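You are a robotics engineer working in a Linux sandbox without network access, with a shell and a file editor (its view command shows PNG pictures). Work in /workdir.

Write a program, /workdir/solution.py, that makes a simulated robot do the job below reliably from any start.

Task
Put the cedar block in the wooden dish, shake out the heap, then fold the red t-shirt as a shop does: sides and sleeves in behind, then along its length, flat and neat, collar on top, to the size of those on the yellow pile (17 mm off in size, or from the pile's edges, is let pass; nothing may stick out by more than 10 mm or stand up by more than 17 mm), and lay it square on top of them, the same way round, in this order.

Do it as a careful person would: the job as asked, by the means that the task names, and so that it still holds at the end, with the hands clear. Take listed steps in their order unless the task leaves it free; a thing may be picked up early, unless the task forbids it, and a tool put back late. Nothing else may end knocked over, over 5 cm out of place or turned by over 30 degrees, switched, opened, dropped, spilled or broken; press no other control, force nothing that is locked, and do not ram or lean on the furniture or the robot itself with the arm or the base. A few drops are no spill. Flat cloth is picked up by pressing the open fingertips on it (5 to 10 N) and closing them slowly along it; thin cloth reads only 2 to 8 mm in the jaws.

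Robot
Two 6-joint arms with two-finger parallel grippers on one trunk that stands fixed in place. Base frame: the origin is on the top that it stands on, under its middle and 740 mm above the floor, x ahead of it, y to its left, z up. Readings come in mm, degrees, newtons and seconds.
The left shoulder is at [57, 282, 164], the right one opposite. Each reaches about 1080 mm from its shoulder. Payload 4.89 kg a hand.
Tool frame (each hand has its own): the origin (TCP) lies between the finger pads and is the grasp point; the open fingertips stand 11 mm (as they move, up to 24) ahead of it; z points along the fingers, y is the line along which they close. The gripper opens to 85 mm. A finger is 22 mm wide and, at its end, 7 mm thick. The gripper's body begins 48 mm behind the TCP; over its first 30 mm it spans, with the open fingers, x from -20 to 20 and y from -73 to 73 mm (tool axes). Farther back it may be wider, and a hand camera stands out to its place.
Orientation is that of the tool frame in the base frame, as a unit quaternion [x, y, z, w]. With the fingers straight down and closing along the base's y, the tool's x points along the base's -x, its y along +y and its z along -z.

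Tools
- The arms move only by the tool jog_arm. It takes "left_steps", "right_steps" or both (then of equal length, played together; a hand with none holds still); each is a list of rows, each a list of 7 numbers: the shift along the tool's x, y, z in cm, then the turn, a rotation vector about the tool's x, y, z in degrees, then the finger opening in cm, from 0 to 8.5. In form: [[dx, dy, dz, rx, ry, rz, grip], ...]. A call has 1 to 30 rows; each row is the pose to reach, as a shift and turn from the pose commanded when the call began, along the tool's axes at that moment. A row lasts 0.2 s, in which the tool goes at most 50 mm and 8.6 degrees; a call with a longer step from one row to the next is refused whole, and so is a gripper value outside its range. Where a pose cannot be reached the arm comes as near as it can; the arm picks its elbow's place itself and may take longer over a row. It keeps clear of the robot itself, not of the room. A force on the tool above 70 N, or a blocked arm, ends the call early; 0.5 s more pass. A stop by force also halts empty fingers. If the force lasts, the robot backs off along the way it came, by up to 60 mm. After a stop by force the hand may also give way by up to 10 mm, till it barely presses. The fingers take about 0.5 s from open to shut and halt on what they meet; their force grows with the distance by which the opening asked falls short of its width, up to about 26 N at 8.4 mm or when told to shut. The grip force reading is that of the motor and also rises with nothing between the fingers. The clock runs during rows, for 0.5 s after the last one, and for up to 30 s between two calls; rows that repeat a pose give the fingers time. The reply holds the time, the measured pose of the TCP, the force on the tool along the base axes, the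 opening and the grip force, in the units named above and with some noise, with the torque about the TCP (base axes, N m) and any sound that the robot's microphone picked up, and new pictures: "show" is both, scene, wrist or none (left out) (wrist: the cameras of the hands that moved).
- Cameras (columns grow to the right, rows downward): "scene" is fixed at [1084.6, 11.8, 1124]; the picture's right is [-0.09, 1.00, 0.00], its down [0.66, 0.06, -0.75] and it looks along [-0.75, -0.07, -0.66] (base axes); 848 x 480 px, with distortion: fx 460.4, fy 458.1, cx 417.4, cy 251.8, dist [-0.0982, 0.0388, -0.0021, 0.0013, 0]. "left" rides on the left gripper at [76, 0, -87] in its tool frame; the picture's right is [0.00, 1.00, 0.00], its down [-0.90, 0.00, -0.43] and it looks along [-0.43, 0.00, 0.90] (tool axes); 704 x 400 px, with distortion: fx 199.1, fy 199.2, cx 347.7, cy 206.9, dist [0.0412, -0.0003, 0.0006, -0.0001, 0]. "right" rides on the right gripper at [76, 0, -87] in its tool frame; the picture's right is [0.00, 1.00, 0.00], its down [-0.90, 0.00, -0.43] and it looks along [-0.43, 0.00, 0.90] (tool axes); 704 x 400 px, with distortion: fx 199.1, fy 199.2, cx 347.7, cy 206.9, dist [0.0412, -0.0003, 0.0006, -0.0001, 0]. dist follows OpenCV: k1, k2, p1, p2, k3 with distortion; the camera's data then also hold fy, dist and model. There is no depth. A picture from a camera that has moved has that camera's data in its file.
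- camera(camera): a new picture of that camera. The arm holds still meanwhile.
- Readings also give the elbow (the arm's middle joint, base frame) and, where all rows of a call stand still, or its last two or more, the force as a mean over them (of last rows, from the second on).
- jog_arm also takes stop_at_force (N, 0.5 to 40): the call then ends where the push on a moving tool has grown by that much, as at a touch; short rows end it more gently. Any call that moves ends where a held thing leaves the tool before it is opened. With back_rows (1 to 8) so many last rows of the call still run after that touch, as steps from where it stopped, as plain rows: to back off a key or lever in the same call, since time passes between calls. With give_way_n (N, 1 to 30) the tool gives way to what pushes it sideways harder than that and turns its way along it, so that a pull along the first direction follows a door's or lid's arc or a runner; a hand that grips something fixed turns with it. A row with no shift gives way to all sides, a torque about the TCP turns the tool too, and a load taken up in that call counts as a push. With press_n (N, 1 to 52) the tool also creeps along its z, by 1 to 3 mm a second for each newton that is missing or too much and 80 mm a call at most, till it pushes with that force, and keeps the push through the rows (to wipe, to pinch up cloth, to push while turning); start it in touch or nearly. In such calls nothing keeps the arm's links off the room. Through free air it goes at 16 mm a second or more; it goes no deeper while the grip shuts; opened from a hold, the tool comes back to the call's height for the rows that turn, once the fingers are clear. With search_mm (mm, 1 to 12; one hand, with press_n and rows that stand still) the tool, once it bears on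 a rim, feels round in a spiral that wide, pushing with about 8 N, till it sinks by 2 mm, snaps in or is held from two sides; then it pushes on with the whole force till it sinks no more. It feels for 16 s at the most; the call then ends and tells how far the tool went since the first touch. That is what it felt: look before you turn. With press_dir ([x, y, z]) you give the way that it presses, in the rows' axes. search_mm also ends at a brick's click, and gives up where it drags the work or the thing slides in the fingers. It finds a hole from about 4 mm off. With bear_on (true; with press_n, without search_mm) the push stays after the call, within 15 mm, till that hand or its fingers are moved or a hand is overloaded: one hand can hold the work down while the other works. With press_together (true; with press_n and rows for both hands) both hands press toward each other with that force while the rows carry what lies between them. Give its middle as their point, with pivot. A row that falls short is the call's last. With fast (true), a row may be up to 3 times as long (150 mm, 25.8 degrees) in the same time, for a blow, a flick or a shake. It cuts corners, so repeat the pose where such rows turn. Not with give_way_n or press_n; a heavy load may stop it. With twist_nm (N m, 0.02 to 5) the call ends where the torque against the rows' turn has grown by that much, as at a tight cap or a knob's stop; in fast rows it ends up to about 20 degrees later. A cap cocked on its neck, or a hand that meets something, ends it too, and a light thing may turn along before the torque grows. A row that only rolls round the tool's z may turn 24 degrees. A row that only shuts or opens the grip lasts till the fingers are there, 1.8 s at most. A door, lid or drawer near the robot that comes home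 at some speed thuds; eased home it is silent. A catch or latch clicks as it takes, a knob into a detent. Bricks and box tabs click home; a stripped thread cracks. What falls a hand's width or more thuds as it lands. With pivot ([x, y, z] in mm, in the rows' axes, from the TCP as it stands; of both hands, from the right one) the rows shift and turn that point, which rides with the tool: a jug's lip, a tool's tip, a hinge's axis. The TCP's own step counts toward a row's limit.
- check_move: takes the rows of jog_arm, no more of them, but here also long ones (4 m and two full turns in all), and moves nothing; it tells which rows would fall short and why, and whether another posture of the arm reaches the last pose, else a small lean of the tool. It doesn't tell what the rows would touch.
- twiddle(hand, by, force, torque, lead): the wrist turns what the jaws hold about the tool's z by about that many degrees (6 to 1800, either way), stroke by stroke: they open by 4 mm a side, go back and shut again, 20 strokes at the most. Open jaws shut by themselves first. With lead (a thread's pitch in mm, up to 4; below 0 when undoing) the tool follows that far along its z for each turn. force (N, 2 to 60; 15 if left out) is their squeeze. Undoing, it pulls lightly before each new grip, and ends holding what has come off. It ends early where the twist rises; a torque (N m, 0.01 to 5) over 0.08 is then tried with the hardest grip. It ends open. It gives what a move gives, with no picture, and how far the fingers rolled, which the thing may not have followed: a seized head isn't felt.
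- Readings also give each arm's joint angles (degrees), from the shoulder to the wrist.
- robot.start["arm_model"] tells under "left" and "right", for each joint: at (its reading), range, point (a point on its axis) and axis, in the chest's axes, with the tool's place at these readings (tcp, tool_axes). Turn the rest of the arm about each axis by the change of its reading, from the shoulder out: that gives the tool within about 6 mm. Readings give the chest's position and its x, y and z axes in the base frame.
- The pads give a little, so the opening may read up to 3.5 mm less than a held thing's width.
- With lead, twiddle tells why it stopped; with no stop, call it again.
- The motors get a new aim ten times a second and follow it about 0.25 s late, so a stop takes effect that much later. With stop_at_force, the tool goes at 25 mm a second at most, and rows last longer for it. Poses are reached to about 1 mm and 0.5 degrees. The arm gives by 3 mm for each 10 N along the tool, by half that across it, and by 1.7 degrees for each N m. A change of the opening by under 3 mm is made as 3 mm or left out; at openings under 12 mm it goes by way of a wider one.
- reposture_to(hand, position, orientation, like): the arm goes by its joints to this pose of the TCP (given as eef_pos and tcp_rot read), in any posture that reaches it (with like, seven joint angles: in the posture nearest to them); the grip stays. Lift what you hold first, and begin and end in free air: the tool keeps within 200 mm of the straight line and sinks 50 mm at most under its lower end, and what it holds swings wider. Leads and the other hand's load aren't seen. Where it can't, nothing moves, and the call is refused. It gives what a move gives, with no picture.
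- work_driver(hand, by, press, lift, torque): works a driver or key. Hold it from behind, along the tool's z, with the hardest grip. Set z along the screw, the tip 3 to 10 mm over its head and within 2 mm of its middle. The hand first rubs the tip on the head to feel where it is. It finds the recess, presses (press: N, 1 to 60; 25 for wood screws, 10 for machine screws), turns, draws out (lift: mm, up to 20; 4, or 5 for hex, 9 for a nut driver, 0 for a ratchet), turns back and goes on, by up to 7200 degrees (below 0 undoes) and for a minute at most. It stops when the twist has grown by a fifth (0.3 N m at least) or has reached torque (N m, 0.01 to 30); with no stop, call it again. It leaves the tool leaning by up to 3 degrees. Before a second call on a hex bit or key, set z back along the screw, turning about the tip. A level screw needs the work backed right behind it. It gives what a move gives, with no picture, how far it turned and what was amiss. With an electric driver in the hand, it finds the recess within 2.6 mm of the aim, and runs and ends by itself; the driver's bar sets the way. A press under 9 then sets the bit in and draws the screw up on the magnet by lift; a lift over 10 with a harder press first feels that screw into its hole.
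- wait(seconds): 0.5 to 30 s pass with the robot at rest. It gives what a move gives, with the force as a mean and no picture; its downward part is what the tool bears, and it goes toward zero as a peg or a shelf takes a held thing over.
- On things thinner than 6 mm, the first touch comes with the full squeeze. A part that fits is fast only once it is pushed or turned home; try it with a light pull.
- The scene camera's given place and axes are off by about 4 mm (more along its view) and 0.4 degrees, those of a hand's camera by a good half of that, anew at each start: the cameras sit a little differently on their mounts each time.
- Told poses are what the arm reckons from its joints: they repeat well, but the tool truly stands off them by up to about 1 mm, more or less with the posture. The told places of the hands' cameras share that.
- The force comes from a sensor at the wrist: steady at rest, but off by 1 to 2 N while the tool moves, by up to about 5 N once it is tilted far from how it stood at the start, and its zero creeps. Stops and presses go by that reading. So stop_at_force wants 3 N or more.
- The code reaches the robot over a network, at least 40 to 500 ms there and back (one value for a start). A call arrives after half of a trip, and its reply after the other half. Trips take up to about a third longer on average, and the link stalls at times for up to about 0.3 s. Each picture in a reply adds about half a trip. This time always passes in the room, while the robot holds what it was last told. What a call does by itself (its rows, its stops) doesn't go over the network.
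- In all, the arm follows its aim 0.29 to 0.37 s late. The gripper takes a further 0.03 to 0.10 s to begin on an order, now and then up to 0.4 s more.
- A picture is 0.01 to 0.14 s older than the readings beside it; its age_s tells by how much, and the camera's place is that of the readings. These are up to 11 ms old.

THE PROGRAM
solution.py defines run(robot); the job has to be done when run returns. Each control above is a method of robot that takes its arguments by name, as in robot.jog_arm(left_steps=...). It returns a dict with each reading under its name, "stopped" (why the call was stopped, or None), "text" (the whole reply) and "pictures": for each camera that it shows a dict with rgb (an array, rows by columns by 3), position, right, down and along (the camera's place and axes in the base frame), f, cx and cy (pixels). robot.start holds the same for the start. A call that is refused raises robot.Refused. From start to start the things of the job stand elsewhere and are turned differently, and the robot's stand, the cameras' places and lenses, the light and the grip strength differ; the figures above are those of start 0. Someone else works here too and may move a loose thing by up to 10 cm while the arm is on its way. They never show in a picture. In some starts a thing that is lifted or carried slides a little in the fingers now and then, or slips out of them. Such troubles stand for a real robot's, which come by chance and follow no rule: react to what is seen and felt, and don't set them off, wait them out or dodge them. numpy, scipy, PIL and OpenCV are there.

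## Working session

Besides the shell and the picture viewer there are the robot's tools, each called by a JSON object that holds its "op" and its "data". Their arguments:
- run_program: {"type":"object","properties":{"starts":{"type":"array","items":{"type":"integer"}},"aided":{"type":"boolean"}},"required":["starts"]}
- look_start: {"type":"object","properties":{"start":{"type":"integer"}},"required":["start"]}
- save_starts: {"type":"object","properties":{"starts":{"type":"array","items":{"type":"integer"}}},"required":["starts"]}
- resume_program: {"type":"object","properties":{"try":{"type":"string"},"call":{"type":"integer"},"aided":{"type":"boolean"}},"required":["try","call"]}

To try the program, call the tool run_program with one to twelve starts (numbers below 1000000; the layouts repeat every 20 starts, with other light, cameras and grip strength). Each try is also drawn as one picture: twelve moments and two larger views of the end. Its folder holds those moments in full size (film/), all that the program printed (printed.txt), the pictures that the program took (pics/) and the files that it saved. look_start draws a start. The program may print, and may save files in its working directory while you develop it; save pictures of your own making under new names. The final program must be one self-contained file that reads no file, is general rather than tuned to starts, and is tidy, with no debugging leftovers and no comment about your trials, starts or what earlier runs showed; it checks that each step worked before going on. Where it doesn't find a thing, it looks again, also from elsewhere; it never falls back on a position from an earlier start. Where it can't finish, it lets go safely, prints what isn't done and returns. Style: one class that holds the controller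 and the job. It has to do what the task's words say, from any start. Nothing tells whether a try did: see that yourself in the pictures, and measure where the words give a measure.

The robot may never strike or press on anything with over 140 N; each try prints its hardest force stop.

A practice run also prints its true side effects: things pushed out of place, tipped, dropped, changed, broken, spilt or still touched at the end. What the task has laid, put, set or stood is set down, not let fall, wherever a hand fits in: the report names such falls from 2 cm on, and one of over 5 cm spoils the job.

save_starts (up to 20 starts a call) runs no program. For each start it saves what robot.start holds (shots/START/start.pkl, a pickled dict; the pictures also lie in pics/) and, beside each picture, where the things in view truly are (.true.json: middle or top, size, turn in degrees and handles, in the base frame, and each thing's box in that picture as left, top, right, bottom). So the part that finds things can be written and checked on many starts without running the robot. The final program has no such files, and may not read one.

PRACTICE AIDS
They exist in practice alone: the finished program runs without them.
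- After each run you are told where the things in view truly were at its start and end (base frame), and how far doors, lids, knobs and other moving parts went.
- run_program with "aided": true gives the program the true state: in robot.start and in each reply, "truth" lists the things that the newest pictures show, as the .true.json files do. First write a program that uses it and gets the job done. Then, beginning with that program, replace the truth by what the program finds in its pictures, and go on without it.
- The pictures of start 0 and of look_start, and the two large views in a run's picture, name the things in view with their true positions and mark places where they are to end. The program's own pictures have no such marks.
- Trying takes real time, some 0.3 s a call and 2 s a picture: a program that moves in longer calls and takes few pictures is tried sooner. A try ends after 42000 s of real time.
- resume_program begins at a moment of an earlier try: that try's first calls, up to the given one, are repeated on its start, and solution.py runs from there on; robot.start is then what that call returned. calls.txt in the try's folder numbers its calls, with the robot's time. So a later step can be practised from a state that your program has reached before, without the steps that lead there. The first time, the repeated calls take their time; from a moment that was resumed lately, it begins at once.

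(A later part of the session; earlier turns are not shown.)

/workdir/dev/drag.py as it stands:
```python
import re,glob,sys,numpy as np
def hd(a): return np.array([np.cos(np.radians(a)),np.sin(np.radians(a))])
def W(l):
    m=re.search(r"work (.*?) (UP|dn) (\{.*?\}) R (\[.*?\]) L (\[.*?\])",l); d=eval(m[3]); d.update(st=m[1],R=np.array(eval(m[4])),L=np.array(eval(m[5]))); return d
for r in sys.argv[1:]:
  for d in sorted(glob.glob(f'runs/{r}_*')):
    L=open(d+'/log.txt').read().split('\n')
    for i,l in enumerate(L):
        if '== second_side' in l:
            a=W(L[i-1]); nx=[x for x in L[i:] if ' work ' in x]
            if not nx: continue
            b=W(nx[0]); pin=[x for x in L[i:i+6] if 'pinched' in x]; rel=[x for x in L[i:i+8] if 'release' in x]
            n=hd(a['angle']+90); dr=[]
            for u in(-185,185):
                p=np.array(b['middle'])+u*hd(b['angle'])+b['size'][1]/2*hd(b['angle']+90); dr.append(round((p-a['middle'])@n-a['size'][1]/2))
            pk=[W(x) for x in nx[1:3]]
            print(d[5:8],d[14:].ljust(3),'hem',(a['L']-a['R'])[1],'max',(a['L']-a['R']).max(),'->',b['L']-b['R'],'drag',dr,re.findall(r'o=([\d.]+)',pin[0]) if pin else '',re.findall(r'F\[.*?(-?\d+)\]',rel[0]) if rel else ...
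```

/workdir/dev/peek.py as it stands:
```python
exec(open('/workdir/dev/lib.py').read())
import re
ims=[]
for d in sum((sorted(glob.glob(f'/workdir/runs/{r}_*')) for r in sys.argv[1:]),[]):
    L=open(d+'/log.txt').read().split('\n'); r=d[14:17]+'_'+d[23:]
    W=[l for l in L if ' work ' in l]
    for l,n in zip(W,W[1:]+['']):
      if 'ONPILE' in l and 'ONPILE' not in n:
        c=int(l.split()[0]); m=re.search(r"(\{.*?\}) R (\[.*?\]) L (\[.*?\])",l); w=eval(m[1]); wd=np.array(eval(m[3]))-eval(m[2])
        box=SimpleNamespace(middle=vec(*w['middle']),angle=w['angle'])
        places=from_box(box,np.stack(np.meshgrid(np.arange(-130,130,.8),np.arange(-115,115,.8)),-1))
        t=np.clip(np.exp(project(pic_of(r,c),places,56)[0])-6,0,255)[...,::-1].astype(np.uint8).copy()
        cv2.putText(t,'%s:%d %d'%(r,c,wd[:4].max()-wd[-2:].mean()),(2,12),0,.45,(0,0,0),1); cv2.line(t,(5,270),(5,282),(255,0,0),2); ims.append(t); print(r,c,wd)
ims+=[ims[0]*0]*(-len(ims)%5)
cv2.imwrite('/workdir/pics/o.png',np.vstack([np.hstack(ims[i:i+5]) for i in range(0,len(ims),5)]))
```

View /workdir/pics/o.png

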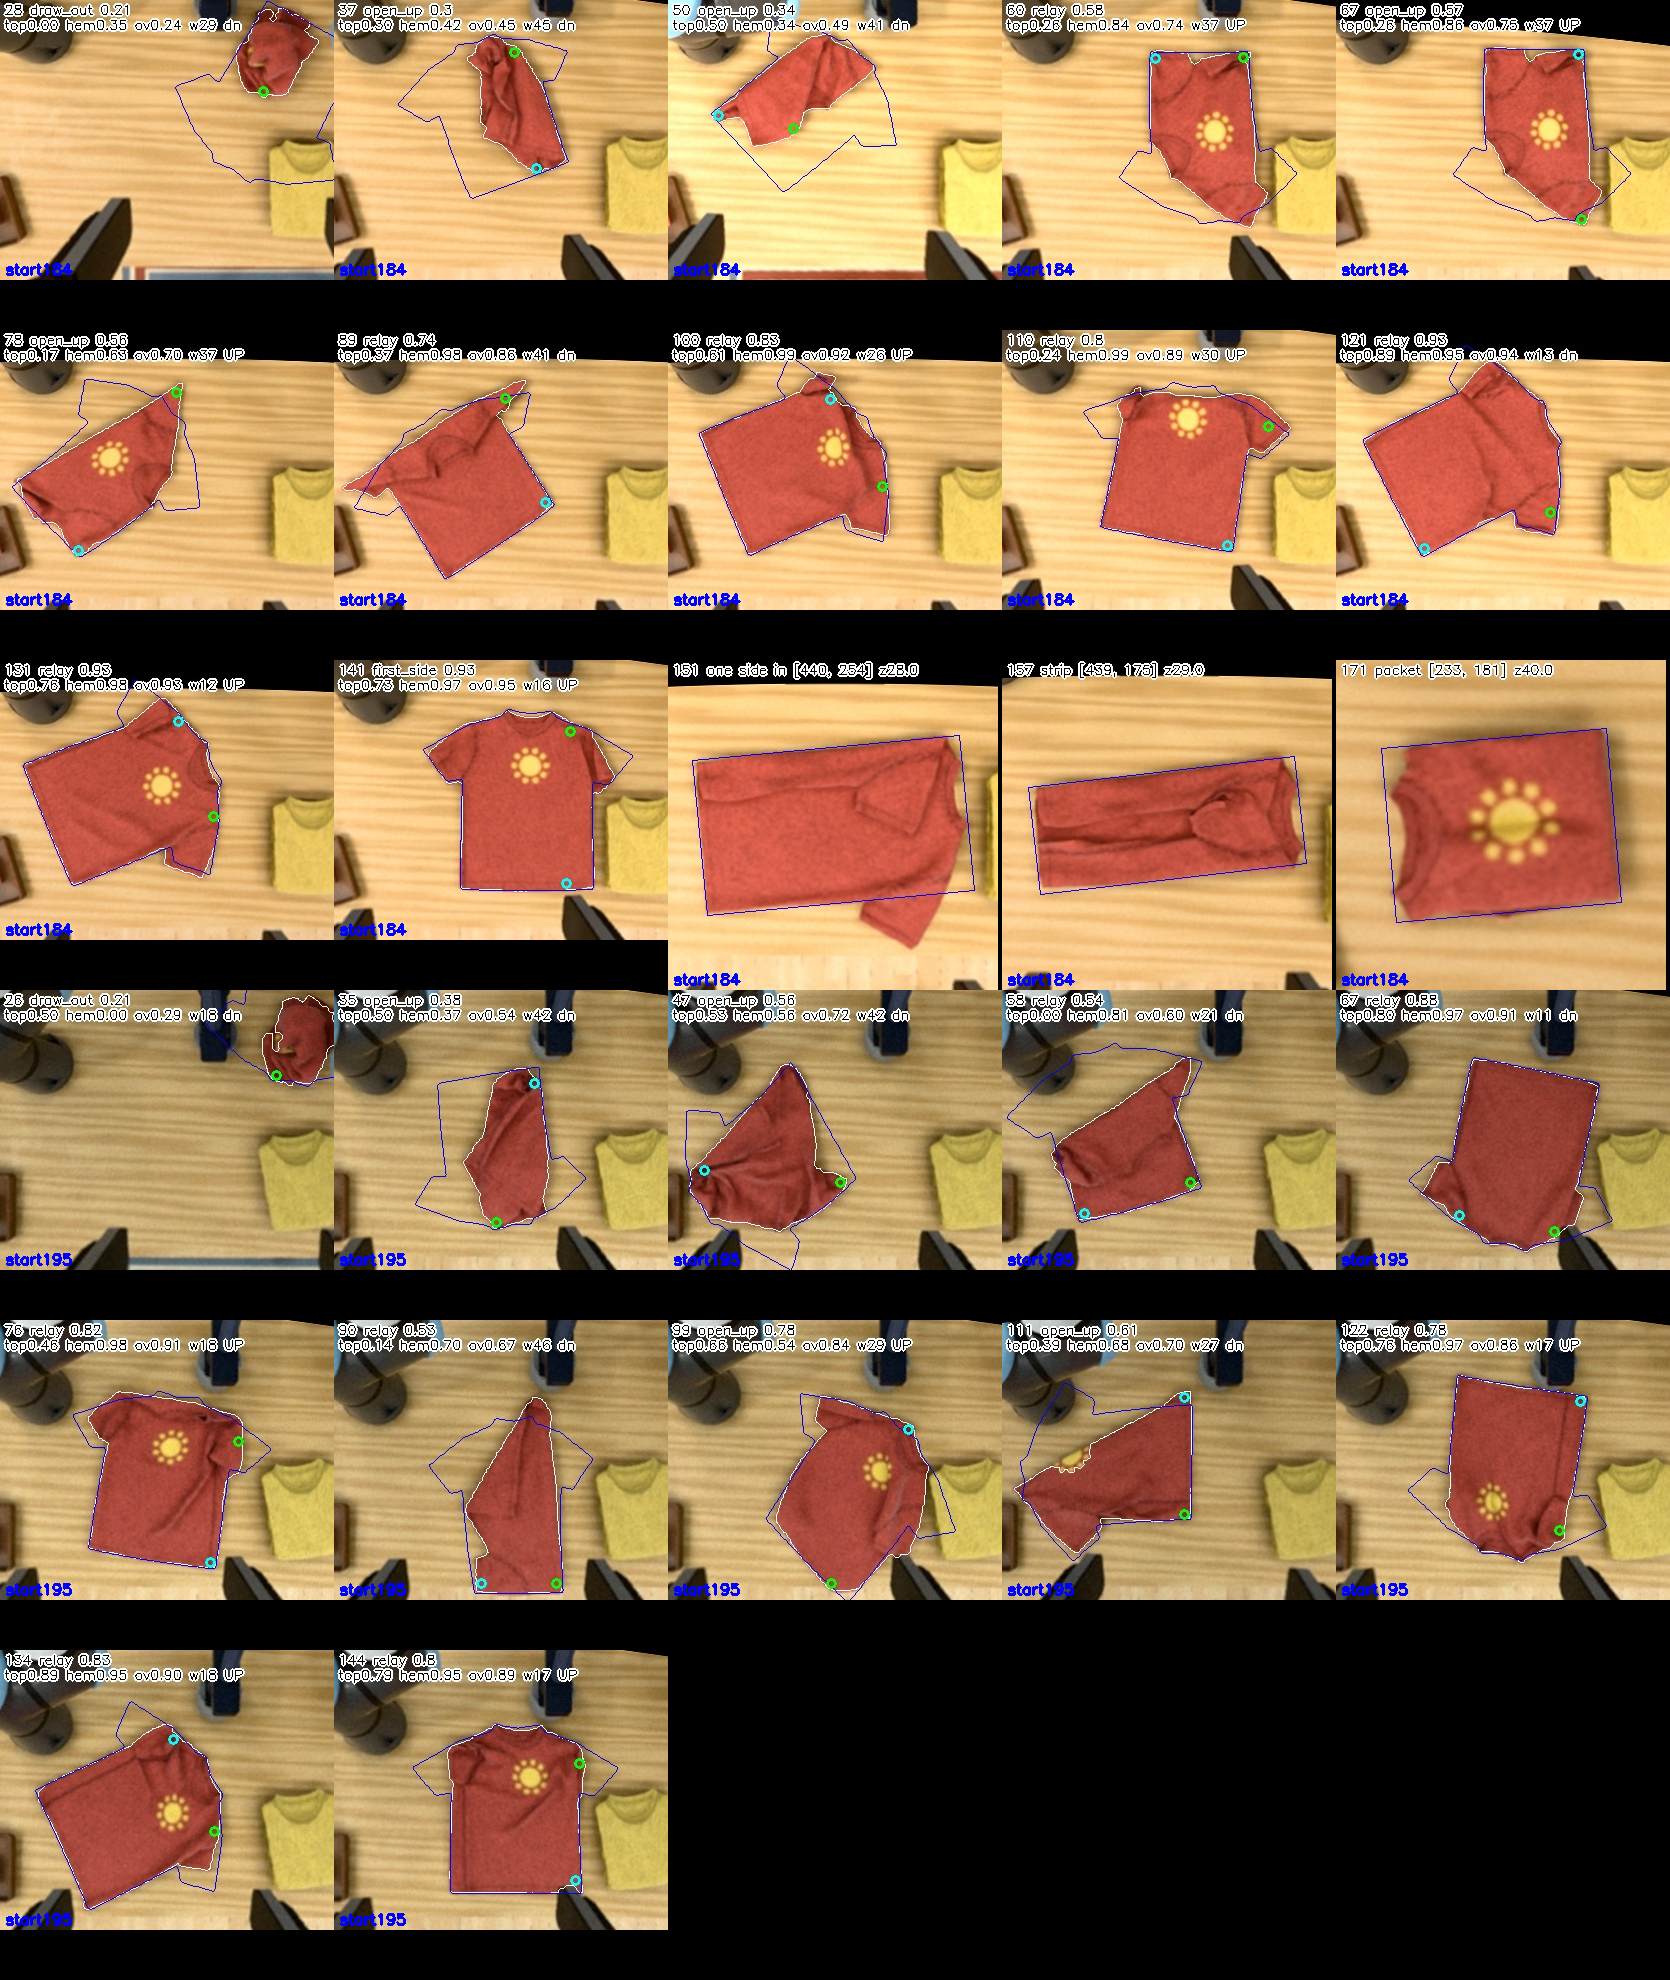

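```bash
cd /workdir; ls -lt dev/exp; ls dev; for r in $(ls -d runs/0[2-4]*| cut -d_ -f1 | sort -u); do d=$(ls -d ${r}_* | head -1); echo $r $(ls -d ${r}_* | wc -l) $(grep -hE "top = |top=" $d/solution.py | grep -v "colour\|shirt\." | head -3 | tr -s ' ' | cut -c1-140); done
```

```text
total 72
-rw-r--r-- 1 agent agent  2976 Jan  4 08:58 flat.py
-rw-r--r-- 1 agent agent   237 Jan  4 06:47 twice.py
-rw-r--r-- 1 agent agent   334 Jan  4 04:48 all.py
-rw-r--r-- 1 agent agent  1094 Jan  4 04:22 st.py
-rw-r--r-- 1 agent agent   168 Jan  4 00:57 dbg.py
-rw-r--r-- 1 agent agent  4318 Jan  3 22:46 lab.py
-rw-r--r-- 1 agent agent   283 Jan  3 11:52 t1.py
-rw-r--r-- 1 agent agent 17510 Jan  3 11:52 foldlib.py
-rw-r--r-- 1 agent agent   782 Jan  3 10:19 d3.py
-rw-r--r-- 1 agent agent   328 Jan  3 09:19 d1.py
-rw-r--r-- 1 agent agent  2659 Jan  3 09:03 calib.py
-rw-r--r-- 1 agent agent    95 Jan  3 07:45 unfold.py
-rw-r--r-- 1 agent agent   143 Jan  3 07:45 block.py
alldry.sh
base.py
build.py
calib.py
cam.py
drag.py
draw.py
dry.py
dryb.py
e1.py
ed.py
exp
feas.py
feas2.py
feas3.py
fin.sh
fit.py
hm2.py
hmap.py
kin.py
l.sh
last.sh
lay.py
lg.py
lib.py
marg.py
peek.py
res.sh
show.py
src_015
src_036
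src_038
src_042
src_043
stat.py
vis.py
wk.py
wrap.py
z.py
zs.py
runs/020 1 top=match(depth, placed(fit, TOP_EDGE)), hem=match(depth, placed(fit, HEM_EDGE)), stop=lambda k,z:np.r_[P.middle+d*k,PILE_TOP+z,line,s[4]]; k0=end-L-drag
runs/021 1 top=match(depth, placed(fit, TOP_EDGE)), hem=match(depth, placed(fit, HEM_EDGE)), stop=lambda k,z:np.r_[P.middle+d*k,PILE_TOP+z,line,s[4]]; k0=end-L-drag stop=lambda k,z:np.r_[P.middle+d*k,PILE_TOP+z,line,s[4]]; k0=end-L-drag
runs/022 1 top=match(depth, placed(fit, TOP_EDGE)), hem=match(depth, placed(fit, HEM_EDGE)), stop=lambda k,z:np.r_[P.middle+d*k,PILE_TOP+z,line,s[4]]; k0=end-L-drag stop=lambda k,z:np.r_[P.middle+d*k,PILE_TOP+z,line,s[4]]; k0=end-L-drag
runs/023 1 top=match(depth, placed(fit, TOP_EDGE)), hem=match(depth, placed(fit, HEM_EDGE)), stop=lambda k,z:np.r_[P.middle+d*k,PILE_TOP+z,line,s[4]]; k0=end-L-drag stop=lambda k,z:np.r_[P.middle+d*k,PILE_TOP+z,line,s[4]]; k0=end-L-drag
runs/024 1 top=match(depth, placed(fit, TOP_EDGE)), hem=match(depth, placed(fit, HEM_EDGE)), stop=lambda k,z:np.r_[P.middle+d*k,PILE_TOP+z,line,s[4]]; k0=end-L-drag stop=lambda k,z:np.r_[P.middle+d*k,PILE_TOP+z,line,s[4]]; k0=end-L-drag
runs/025 1 top=match(depth, placed(fit, TOP_EDGE)), hem=match(depth, placed(fit, HEM_EDGE)), stop=lambda k,z:np.r_[P.middle+d*k,PILE_TOP+z,line,s[4]]; k0=end-L-drag stop=lambda k,z:np.r_[P.middle+d*k,PILE_TOP+z,line,s[4]]; k0=end-L-drag
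runs/026 1 top=match(depth, placed(fit, TOP_EDGE)), hem=match(depth, placed(fit, HEM_EDGE)), stop=lambda k,z:np.r_[P.middle+d*k,PILE_TOP+z,line,s[4]]; k0=end-L-drag stop=lambda k,z:np.r_[P.middle+d*k,PILE_TOP+z,line,s[4]]; k0=end-L-drag
runs/027 1 top=match(depth, placed(fit, TOP_EDGE)), hem=match(depth, placed(fit, HEM_EDGE)), stop=lambda k,z:np.r_[P.middle+d*k,PILE_TOP+z,line,s[4]]; k0=end-L-drag stop=lambda k,z:np.r_[P.middle+d*k,PILE_TOP+z,line,s[4]]; k0=end-L-drag
runs/028 4 top=match(depth, placed(fit, TOP_EDGE)), hem=match(depth, placed(fit, HEM_EDGE)),
runs/029 1 top=match(depth, placed(fit, TOP_EDGE)), hem=match(depth, placed(fit, HEM_EDGE)),
runs/030 1 top=match(depth, placed(fit, TOP_EDGE)), hem=match(depth, placed(fit, HEM_EDGE)),
runs/031 1 top=match(depth, placed(fit, TOP_EDGE)), hem=match(depth, placed(fit, HEM_EDGE)),
runs/032 1 top=match(depth, placed(fit, TOP_EDGE)), hem=match(depth, placed(fit, HEM_EDGE)),
runs/033 1 top=match(depth, placed(fit, TOP_EDGE)), hem=match(depth, placed(fit, HEM_EDGE)),
runs/034 1 top=match(depth, placed(fit, TOP_EDGE)), hem=match(depth, placed(fit, HEM_EDGE)),
runs/035 1 top=match(depth, placed(fit, TOP_EDGE)), hem=match(depth, placed(fit, HEM_EDGE)),
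runs/036 12 top=match(depth, placed(fit, TOP_EDGE)), hem=match(depth, placed(fit, HEM_EDGE)), top = max(0.37 dev log.txt pics runs shots solution.py src start0 length(chord), 28)
runs/037 1 top=match(depth, placed(fit, TOP_EDGE)), hem=match(depth, placed(fit, HEM_EDGE)), top = max(0.37 dev log.txt pics runs shots solution.py src start0 length(chord), 28)
runs/038 12 top=match(depth, placed(fit, TOP_EDGE)), hem=match(depth, placed(fit, HEM_EDGE)), top = max(0.37 dev log.txt pics runs shots solution.py src start0 length(chord), 28)
runs/039 1 top=match(depth, placed(fit, TOP_EDGE)), hem=match(depth, placed(fit, HEM_EDGE)), top = max(0.37 dev log.txt pics runs shots solution.py src start0 length(chord), 28)
runs/040 1 top=match(depth, placed(fit, TOP_EDGE)), hem=match(depth, placed(fit, HEM_EDGE)), top = max(0.37 dev log.txt pics runs shots solution.py src start0 length(chord), 28)
runs/041 1 top=match(depth, placed(fit, TOP_EDGE)), hem=match(depth, placed(fit, HEM_EDGE)), top = max(0.37 dev log.txt pics runs shots solution.py src start0 length(chord), 28)
runs/042 12 top=match(depth, placed(fit, TOP_EDGE)), hem=match(depth, placed(fit, HEM_EDGE)), top = max(0.37 dev log.txt pics runs shots solution.py src start0 length(chord), 28)
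runs/043 12 top=match(depth, placed(fit, TOP_EDGE)), hem=match(depth, placed(fit, HEM_EDGE)), top = max(0.37 dev log.txt pics runs shots solution.py src start0 length(chord), 28)
runs/044 12 top=match(depth, placed(fit, TOP_EDGE)), hem=match(depth, placed(fit, HEM_EDGE)), top = max(0.37 dev log.txt pics runs shots solution.py src start0 length(chord), 28)
```

```bash
cd /workdir; python3 dev/drag.py 044; python3 dev/stat.py 044; python3 dev/peek.py 044; cat src/b_see.py
```

```text
044 181 hem 227 max 320 -> [168 173 173 177 178 179 181 183] drag [3, 17] ['2.8', '2.4'] ['1', '2'] [[433, 183], [429, 184]]
044 182 hem 247 max 313 -> [176 178 180 181 178 176 175 168] drag [-2, -1] ['3.6', '2.3'] ['1', '2'] [[437, 181], [221, 179]]
044 183 hem 249 max 329 -> [168 172 178 180 183 180 182 182] drag [2, -7] ['2.1', '4.4'] ['1', '2'] [[232, 187], [226, 190]]
044 184 hem 252 max 322 -> [165 172 175 173 175 175 179 185] drag [0, 8] ['3.6', '2.5'] ['1', '0'] [[233, 181], [229, 182]]
044 185 hem 247 max 325 -> [177 179 182 183 181 178 179 180] drag [0, 2] ['2.8', '2.4'] ['1', '1'] [[434, 183], [241, 184]]
044 187 hem 252 max 321 -> [165 171 175 178 178 177 179 180] drag [-1, -5] ['4.5', '2.5'] ['1', '1'] [[445, 180], [226, 178]]
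044 189 hem 222 max 318 -> [165 170 175 178 182 184 185 180] drag [1, -5] ['2.8', '2.0'] ['1', '0'] [[431, 184], [235, 184]]
044 192 hem 235 max 315 -> [171 173 175 179 182 183 190 195] drag [1, -8] ['2.9', '2.3'] ['0', '1'] [[227, 191], [230, 199]]
044 193 hem 244 max 324 -> [168 173 175 177 179 182 185 189] drag [4, -6] ['2.9', '5.0'] ['0', '0'] [[439, 183], [225, 185]]
044 197 hem 251 max 329 -> [173 177 180 184 184 183 188 186] drag [1, -4] ['2.8', '2.0'] ['2', '0'] [[233, 188], [227, 194]]
044 199 hem 241 max 326 -> [162 170 177 179 182 184 187 185] drag [8, -7] ['2.0', '2.4'] ['1', '2'] [[228, 188], [229, 185]]
044_181  d(.53)d o(.77)U | Tn 56:top.67 hem.96 ov.95 w13 UP | f 66:one side in o4.4/4.0
044_182  d(.31)d o(.37)d o(.89)U | Sn 65:top.82 hem.86 ov.92 w27 UP | Tn 75:top.82 hem.98 ov.93 w13 UP | f 85:one side in o3.1/3.9
044_183  d(.63)d o(.42)d o(.89)d | Sf 71:top.70 hem.82 ov.90 w38 UP | Tn 81:top.88 hem.98 ov.95 w10 UP | f 91:one side in o4.0/4.8
044_184  d(.45)d o(.49)d o(.74)U | Hn 67:top.26 hem.86 ov.75 w37 UP o(.70)U o(.86)d | Sf 100:top.61 hem.99 ov.92 w26 UP | Tn 110:top.24 hem.99 ov.89 w30 UP | Sf 121:top.89 hem.95 ov.94 w13 dn | Sf 131:top.76 hem.98 ov.93 w12 UP | Tn 141:top.73 hem.97 ov.95 w16 UP | f 151:one side in o3.9/3.6
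044_185  d(.44)d o(.79)U | Tn 79:top.70 hem.92 ov.89 w27 UP | Sn 92:top.84 hem.97 ov.95 w17 UP | Tn 102:top.81 hem.99 ov.97 w14 UP | f 112:one side in o4.8/4.0
044_187  d(.46)d o(.78)d | Tf 52:top.95 hem.84 ov.93 w14 UP | Sn 63:top.88 hem.91 ov.95 w16 UP | Tn 73:top.83 hem.99 ov.95 w14 UP | f 83:one side in o4.5/5.5
044_189  d(.42)d o(.74)d | Tf 55:top.90 hem.95 ov.92 w9 UP | f 65:one side in o4.0/4.8
044_192  d(.46)d o(.75)U | Tn 56:top.79 hem.98 ov.92 w13 UP | f 66:one side in o4.8/4.8
044_193  d(.39)d o(.36)d o(.76)U | Hn 65:top.23 hem.62 ov.74 w14 UP o(.69)d o(.96)d | Tf 95:top.92 hem.96 ov.96 w14 UP | f 105:one side in o3.2/4.0
044_195  d(.54)d o(.72)d o(.60)d | Hn 67:top.80 hem.97 ov.91 w11 dn | Tf 76:top.46 hem.98 ov.91 w18 UP | Sf 90:top.14 hem.70 ov.67 w46 dn | Hf 99:top.66 hem.54 ov.84 w29 UP o(.70)d o(.86)U | Sn 134:top.89 hem.95 ov.90 w18 UP | Tn 144:top.79 hem.95 ov.89 w17 UP | S None
044_197  d(.53)d o(.71)d o(.93)d | Sf 68:top.82 hem.88 ov.92 w28 UP | Tn 78:top.77 hem.98 ov.95 w16 UP | f 88:one side in o3.2/4.8
044_199  d(.38)d o(.75)U | Tn 57:top.91 hem.97 ov.95 w12 UP | f 67:one side in o4.4/5.3
044_181 185 [192 195 193 192 190 189 188 185]
044_182 184 [186 189 188 188 188 186 186 187]
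044_183 177 [193 195 194 193 189 188 190 190]
044_184 237 [187 190 188 190 182 180 176 175]
044_185 211 [188 193 194 192 192 192 190 188]
044_187 190 [186 184 185 180 178 176 174 178]
044_189 164 [195 200 202 202 200 200 201 196]
044_192 152 [205 207 205 202 199 196 194 189]
044_193 212 [203 199 197 195 192 188 189 191]
044_197 175 [192 190 199 203 198 194 193 191]
044_199 161 [197 196 196 197 196 195 194 195]
# ---------------------------------------------------------------------------- the pictures

CELL = 2.0
CORNER = vec(-200, -780)
GRID = np.stack(np.meshgrid(np.arange(CORNER[0], 780, CELL), np.arange(CORNER[1], 560, CELL), indexing="ij"), -1)


def project(picture, places, height):
    """A picture's log colours at a grid of places on a level plane, and how far down in it they lie."""
    rays = np.dstack([places, np.full(places.shape[:2], float(height))]) - picture["position"]
    depth = np.maximum(rays @ picture["along"], 1e-3)
    x, y = rays @ picture["right"] / depth, rays @ picture["down"] / depth
    k1, k2, p1, p2, k3 = picture["dist"]
    r2 = np.minimum(x * x + y * y, 6)
    gain = 1 + k1 * r2 + k2 * r2 ** 2 + k3 * r2 ** 3
    column = picture["cx"] + picture["f"] * (x * gain + 2 * p1 * x * y + p2 * (r2 + 2 * x * x))
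    row = picture["cy"] + picture["fy"] * (y * gain + p1 * (r2 + 2 * y * y) + 2 * p2 * x * y)
    rgb = np.asarray(picture["rgb"])
    seen = (r2 < 6) & (column > 2) & (column < rgb.shape[1] - 3) & (row > 3) & (row < 0.75 * rgb.shape[0])
    column, row = (np.where(seen, a, -9).astype(np.float32) for a in (column, row))
    return np.log(cv2.remap(rgb, column, row, cv2.INTER_LINEAR).astype(np.float32) + 6), row / rgb.shape[0]


def plan_view(picture, height):
    """A picture as seen from straight above on a level plane.

    Gives redness, yellowness and brightness, each relative to the bare top, and where it saw.
    """
    logs, row = project(picture, GRID, height)
    colour = np.dstack([logs[..., 0] - logs[..., 1], logs[..., 1] - logs[..., 2], logs.mean(-1)])
    wood = colour[(row > 0) & (GRID[..., 0] < 650) & (abs(GRID[..., 1] + 100) < 550)]
    wood = wood[wood[:, 2] > np.percentile(wood[:, 2], 90) - 0.45]
    colour -= np.median(wood, 0)
    fingers = (row > 0.54) & (colour[..., 2] < -1.0) & (colour[..., 0] < 0.1)
    return colour, (row > 0) & ~fingers


def cells(points):
    return (np.asarray(points, float) - CORNER) / CELL


def sample(field, points):
    return ndimage.map_coordinates(field.astype(np.float32, copy=False), np.moveaxis(cells(points), -1, 0),
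                                   order=1, mode="nearest")


def painted(outline):
    image = np.zeros(GRID.shape[:2], np.uint8)
    cv2.fillPoly(image, [np.round(cells(outline)[:, ::-1] * 8).astype(np.int32)], 1, shift=3)
    return image > 0


def depth_in(mask):
    """Distance from the mask's border: positive inside, negative outside."""
    inside, outside = (cv2.distanceTransform(m.astype(np.uint8), cv2.DIST_L2, 5) for m in (mask, ~mask))
    return np.where(mask, inside - 0.5, 0.5 - np.minimum(outside, 999)) * CELL


def patches(mask, least_area):
    """The connected parts of a mask with their holes filled, largest first."""
    mask = cv2.morphologyEx(mask.astype(np.uint8), cv2.MORPH_OPEN, np.ones((3, 3), np.uint8))
    count, labels, stats, _ = cv2.connectedComponentsWithStats(mask, connectivity=4)
    order = sorted(range(1, count), key=lambda k: -stats[k, cv2.CC_STAT_AREA])
    return [painted(border(labels == k)) for k in order if stats[k, cv2.CC_STAT_AREA] * CELL ** 2 >= least_area]


def border(mask):
    """The mask's outline, running anticlockwise."""
    contours = cv2.findContours(mask.astype(np.uint8), cv2.RETR_EXTERNAL, cv2.CHAIN_APPROX_NONE)[0]
    points = CORNER + max(contours, key=len)[:, 0, ::-1] * CELL
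    return points if cv2.contourArea(points.astype(np.float32), True) > 0 else points[::-1]


def tips(mask):
    """The places where the mask's outline turns outward sharply."""
    outline = ndimage.gaussian_filter1d(border(mask), 2, axis=0, mode="wrap")
    turn = wrap(bearing(np.roll(outline, -13, 0) - outline) - bearing(outline - np.roll(outline, 13, 0)))
    return outline[(turn > 30) & (turn == ndimage.maximum_filter1d(turn, 25, mode="wrap"))]


def inside(depth, place, margin):
    """The point nearest to a place that lies so far inside the mask."""
    points = GRID[depth >= min(margin, depth.max())]
    return points[length(points - place).argmin()]


def is_red(colour):
    return (colour[..., 0] > 0.30) & (colour[..., 1] < 0.05 + 0.25 * colour[..., 0])


def yellowness(colour):
    return colour @ vec(-2, 1, 0.15)


def rectangle(mask):
    """The box round a mask: its middle, the bearing of its long side and its size."""
    middle, (a, b), angle = cv2.minAreaRect(border(mask).astype(np.float32))
    return SimpleNamespace(middle=vec(*middle), angle=angle if a > b else angle + 90, mask=mask,
                           size=vec(max(a, b), min(a, b)) + CELL)


def frame(middle, angle):
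    return SimpleNamespace(middle=middle, angle=angle)


def in_box(box, points):
    """Points as seen from a box or frame: along its length and to its left."""
    return (points - box.middle) @ heading(vec(box.angle, box.angle + 90)).T


def from_box(box, points):
    return box.middle + np.asarray(points, float) @ heading(vec(box.angle, box.angle + 90))


def within(box, points):
    """How far points lie inside a box's sides."""
    return (box.size / 2 - abs(in_box(box, points))).min(-1)


def best_box(likeness, levels, seen, size, slack):
    """A well-filled box of about the given size, wholly in view, at the first level of likeness that gives one."""
    for level in levels:
        boxes = [rectangle(patch) for patch in patches((likeness > level) & seen, 0.4 * size.prod())]
        boxes = [box for box in boxes if (abs(box.size - size) < slack).all() and in_view(box.mask, seen)
                 and box.mask.sum() * CELL ** 2 > 0.75 * box.size.prod()]
        if boxes:
            return min(boxes, key=lambda box: length(box.size - size))
    return None


def in_view(mask, seen):
    return (ndimage.binary_dilation(mask, iterations=3) & ~mask & ~seen).sum() < 40


def front_edge(first, second):
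    """The top ends where two views from different places no longer agree on its plane."""
    band = (GRID[0, :, 1] > -400) & (GRID[0, :, 1] < -20)
    grains, both = [], True
    for picture in (first, second):
        colour, seen = plan_view(picture, 0)
        grain = ndimage.gaussian_filter(colour[..., 2], (1, 3)) - ndimage.gaussian_filter(colour[..., 2], (4, 12))
        grains.append(grain[:, band])
        both = both & ndimage.binary_erosion(seen, iterations=6)[:, band]
    a, b = (g * both - (g * both).mean(1, keepdims=True) for g in grains)
    agreement = 2 * (a * b).sum(1) / ((a * a + b * b).sum(1) + 1e-9)
    usable = (GRID[:, 0, 0] > 330) & (both.mean(1) > 0.4)
    return GRID[np.argmax(np.cumsum((agreement - 0.6) * usable)), 0, 0]


def relief(pictures, box, floor):
    """Heights over the inner part of a box: those at which the cloth's grain agrees in all pictures."""
    places = from_box(box, np.stack(np.meshgrid(*(np.arange(-half, half, 1.5) for half in box.size / 2)), -1))
    heights, agreement = floor + np.arange(0, 70, 2), []
    for height in heights:
        images = np.array([project(picture, places, height)[0].mean(-1) for picture in pictures])
        grains = ndimage.gaussian_filter(images, (0, 0.7, 0.7)) - ndimage.gaussian_filter(images, (0, 3, 3))
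        grains /= np.sqrt(ndimage.gaussian_filter(grains ** 2, (0, 3, 3))) + 1e-3
        agreement.append(ndimage.gaussian_filter(grains.mean(0) ** 2, 6))
    return ndimage.median_filter(heights[np.argmax(agreement, 0)], 7)[within(box, places) > 22]


# ---------------------------------------------------------------------------- the shirt's pattern

# Half of the flat shirt, as (up from the hem, out from the middle).
HEM, ARMPIT, CUFF_LOW, CUFF_TIP, SHOULDER_SEAM = vec(0, 148), vec(256, 148), vec(248, 184), vec(318, 241), vec(390, 136)
NECKLINE = np.array([(405, 94), (416, 64), (434, 51), (425, 0)], float)
MOTIF = vec(290, 0)
FLIP = vec(1, -1)


def both_halves(points):
    return np.vstack([points, points[::-1] * FLIP])


SHIRT = both_halves(np.vstack([HEM, ARMPIT, CUFF_LOW, CUFF_TIP, SHOULDER_SEAM, NECKLINE]))
TRUNK = both_halves(np.vstack([HEM, ARMPIT, SHOULDER_SEAM, NECKLINE]))
TOP_EDGE = both_halves(along(np.vstack([SHOULDER_SEAM, NECKLINE]), 10))
HEM_EDGE = both_halves(along(np.vstack([vec(0, 0), HEM, vec(235, 148)]), 10))
TRUNK_EDGE = np.vstack([TOP_EDGE, HEM_EDGE])
COLLAR_TIPS = both_halves(NECKLINE[2:3])
# Where it is held by its top, its hem or its flank, as the left and the right hand lay it down.
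BY_TOP = np.array([(384, -118), (384, 118)], float)
BY_HEM = np.array([(14, 134), (14, -134)], float)
BY_FLANK = np.array([(335, 190), (14, 134)], float)
# The line of the first fold, and the outline that it leaves.
BY_SIDE = np.array([(383, 96), (16, 96)], float)
ONE_SIDE_IN = np.vstack([vec(0, 96), vec(404, 96), SHIRT[7:]])
# Cloth that was hung by one point, as (out from that point, across).
ROPE = both_halves(np.array([(-20, 40), (200, 120), (440, 60)], float))


def warp_terms(points):
    u, v = (points[..., 0] - 215) / 200, points[..., 1] / 200
    return np.stack([u, v, u * v, u * u, v * v], -1)


def placed(fit, points):
    """Where points of the pattern lie, for a fit (x, y, heading in radians, ten terms of warp)."""
    points = np.asarray(points, float)
    local = points - vec(215, 0) + warp_terms(points) @ fit[3:].reshape(2, 5).T
    up = heading(np.degrees(fit[2]))
    return fit[:2] + local[..., :1] * up + local[..., 1:] * leftward(up)


def fit_edge(depth, edge, fit, give=1.0):
    """Slide, turn and slightly warp a part of the pattern's outline onto the border of a mask."""
    terms, fit = warp_terms(edge), fit.copy()
    for reach, stiffness in ((30, 120), (20, 40), (20, 20), (12, 8), (12, 4), (8, 2.4), (8, 1.6), (6, 1.2), (6, 1.2)):
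        points = placed(fit, edge)
        miss = sample(depth, points)
        normal = np.stack([sample(depth, points + d) - sample(depth, points - d) for d in 3 * np.eye(2)], -1) / 6
        up = heading(np.degrees(fit[2]))
        jacobian = np.column_stack([normal, (normal * leftward(points - fit[:2])).sum(1) / 200,
                                    terms * (normal @ up)[:, None], terms * (normal @ leftward(up))[:, None]])
        weight = 1 / (1 + (miss / reach) ** 2)
        hold = np.r_[np.full(3, 0.01), np.full(10, stiffness / give)]
        step = np.linalg.solve(jacobian.T @ (jacobian * weight[:, None]) + np.diag(hold),
                               -jacobian.T @ (weight * miss) - hold * np.r_[0, 0, 0, fit[3:]])
        step[2] /= 200
        fit += step
    return fit


def match(depth, points, slack=8):
    return np.exp(-(sample(depth, points) / slack) ** 2).mean(-1)


def rigid(place, angle):
    return np.r_[place, np.radians(angle), np.zeros(10)]


def seeds(depth, outline, edge, anchor, count=5):
    """Unwarped fits that put one point of the pattern on the outline and best match an edge."""
    angles = np.arange(0, 360, 6)
    up = heading(angles)[:, None]
    points = np.vstack([edge[::2], vec(215, 0)]) - anchor
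    points = outline[:, None, None] + points[:, :1] * up + points[:, 1:] * leftward(up)
    score = match(depth, points[:, :, :-1], 14) * (sample(depth, points[:, :, -1]) > -40)
    score *= score == ndimage.maximum_filter(score, 7, mode="wrap")
    best = zip(*np.unravel_index(np.argsort(-score, None)[:count], score.shape))
    return [rigid(points[i, k, -1], angles[k]) for i, k in best]


def read_shirt(colour, mask):
    """Fit the pattern to the cloth, and tell how well its top and its hem match and which face is up."""
    depth, outline = depth_in(mask), border(mask)[::5]
    starts = [fit for edge, anchor in ((HEM_EDGE, vec(0, 0)), (TRUNK_EDGE, vec(0, 0)), (TRUNK_EDGE, NECKLINE[-1]))
              for fit in seeds(depth, outline, edge, anchor)]
    motif = (colour[..., 1] - colour[..., 0] > 0.1) & (depth > 6)
    readings = []
    for start in starts:
        fit = fit_edge(depth, TRUNK_EDGE, start)
        whole = painted(placed(fit, along(np.vstack([SHIRT, SHIRT[0]]), 25)))
        shirt = SimpleNamespace(mask=mask, depth=depth, fit=fit, face_up=motif.sum() * CELL ** 2 > 500,
                                top=match(depth, placed(fit, TOP_EDGE)), hem=match(depth, placed(fit, HEM_EDGE)),
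                                overlap=(whole & mask).sum() / (whole | mask).sum(), warp=length(fit[3:]))
        collar_out = length(placed(fit, COLLAR_TIPS) - placed(fit, COLLAR_TIPS * (0, 1))).min() > 415
        shirt.flat = collar_out and shirt.top > 0.6 and shirt.hem > 0.88 and shirt.overlap > 0.88 and shirt.warp < 26
        astray = length(GRID[motif].mean(0) - placed(fit, MOTIF)) if shirt.face_up else 0
        shirt.score = shirt.top / 2 + shirt.hem + shirt.overlap - shirt.warp / 200 - min(max(astray - 30, 0) / 150, 0.5)
        readings.append(shirt)
    return max(readings, key=lambda shirt: shirt.score)


def span(work, axis, at):
    """The two ends of the folded cloth along one axis of its frame, at a place on the other."""
    points = in_box(work, work.outline)
    apart = abs(points[:, 1 - axis] - at)
    crossing = points[apart < apart.min() + 3, axis]
    return vec(crossing.min() - 1, crossing.max() + 1)


def read_folds(cloth, angle):
    """Measure cloth that is being folded, in a frame along its first fold, and tell its stage.

    The angle is a rough bearing of that fold, from the hem toward the collar.
    """
    work = frame(cloth.middle, angle)
    work.outline = border(cloth.mask)
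    for _ in range(4):
        ahead = in_box(work, work.outline)[:, 0]
        stations = np.linspace(ahead.min() + 35, ahead.max() - 35, 24)
        right, left = np.array([span(work, 1, station) for station in stations]).T
        widths = left - right
        straight = left if widths.max() > 230 else (left + right) / 2
        work.angle += np.degrees(np.arctan2(np.median(straight[12:] - straight[:12]), stations[12] - stations[0]))
    work.size = vec(np.ptp(ahead) + CELL, np.median(widths))
    work.middle = from_box(work, ((ahead.min() + ahead.max()) / 2, np.median(left) - work.size[1] / 2))
    narrow = 140 < widths.min() and 165 < widths[10:-2].min() and widths.max() < 209
    if np.ptp(left) > 20:
        work.stage = None
    elif 206 < work.size[0] < 252:
        work.stage = "packet" if narrow and cloth.face_up else None
    elif 410 < work.size[0] < 458 and not cloth.face_up:
        sleeve_out = 212 < widths[:11].min() and widths[:11].max() < 269 and 295 < widths.max() < 355
        work.stage = "strip" if narrow else "one side in" if sleeve_out else None
    else:
        work.stage = None
    return work
```

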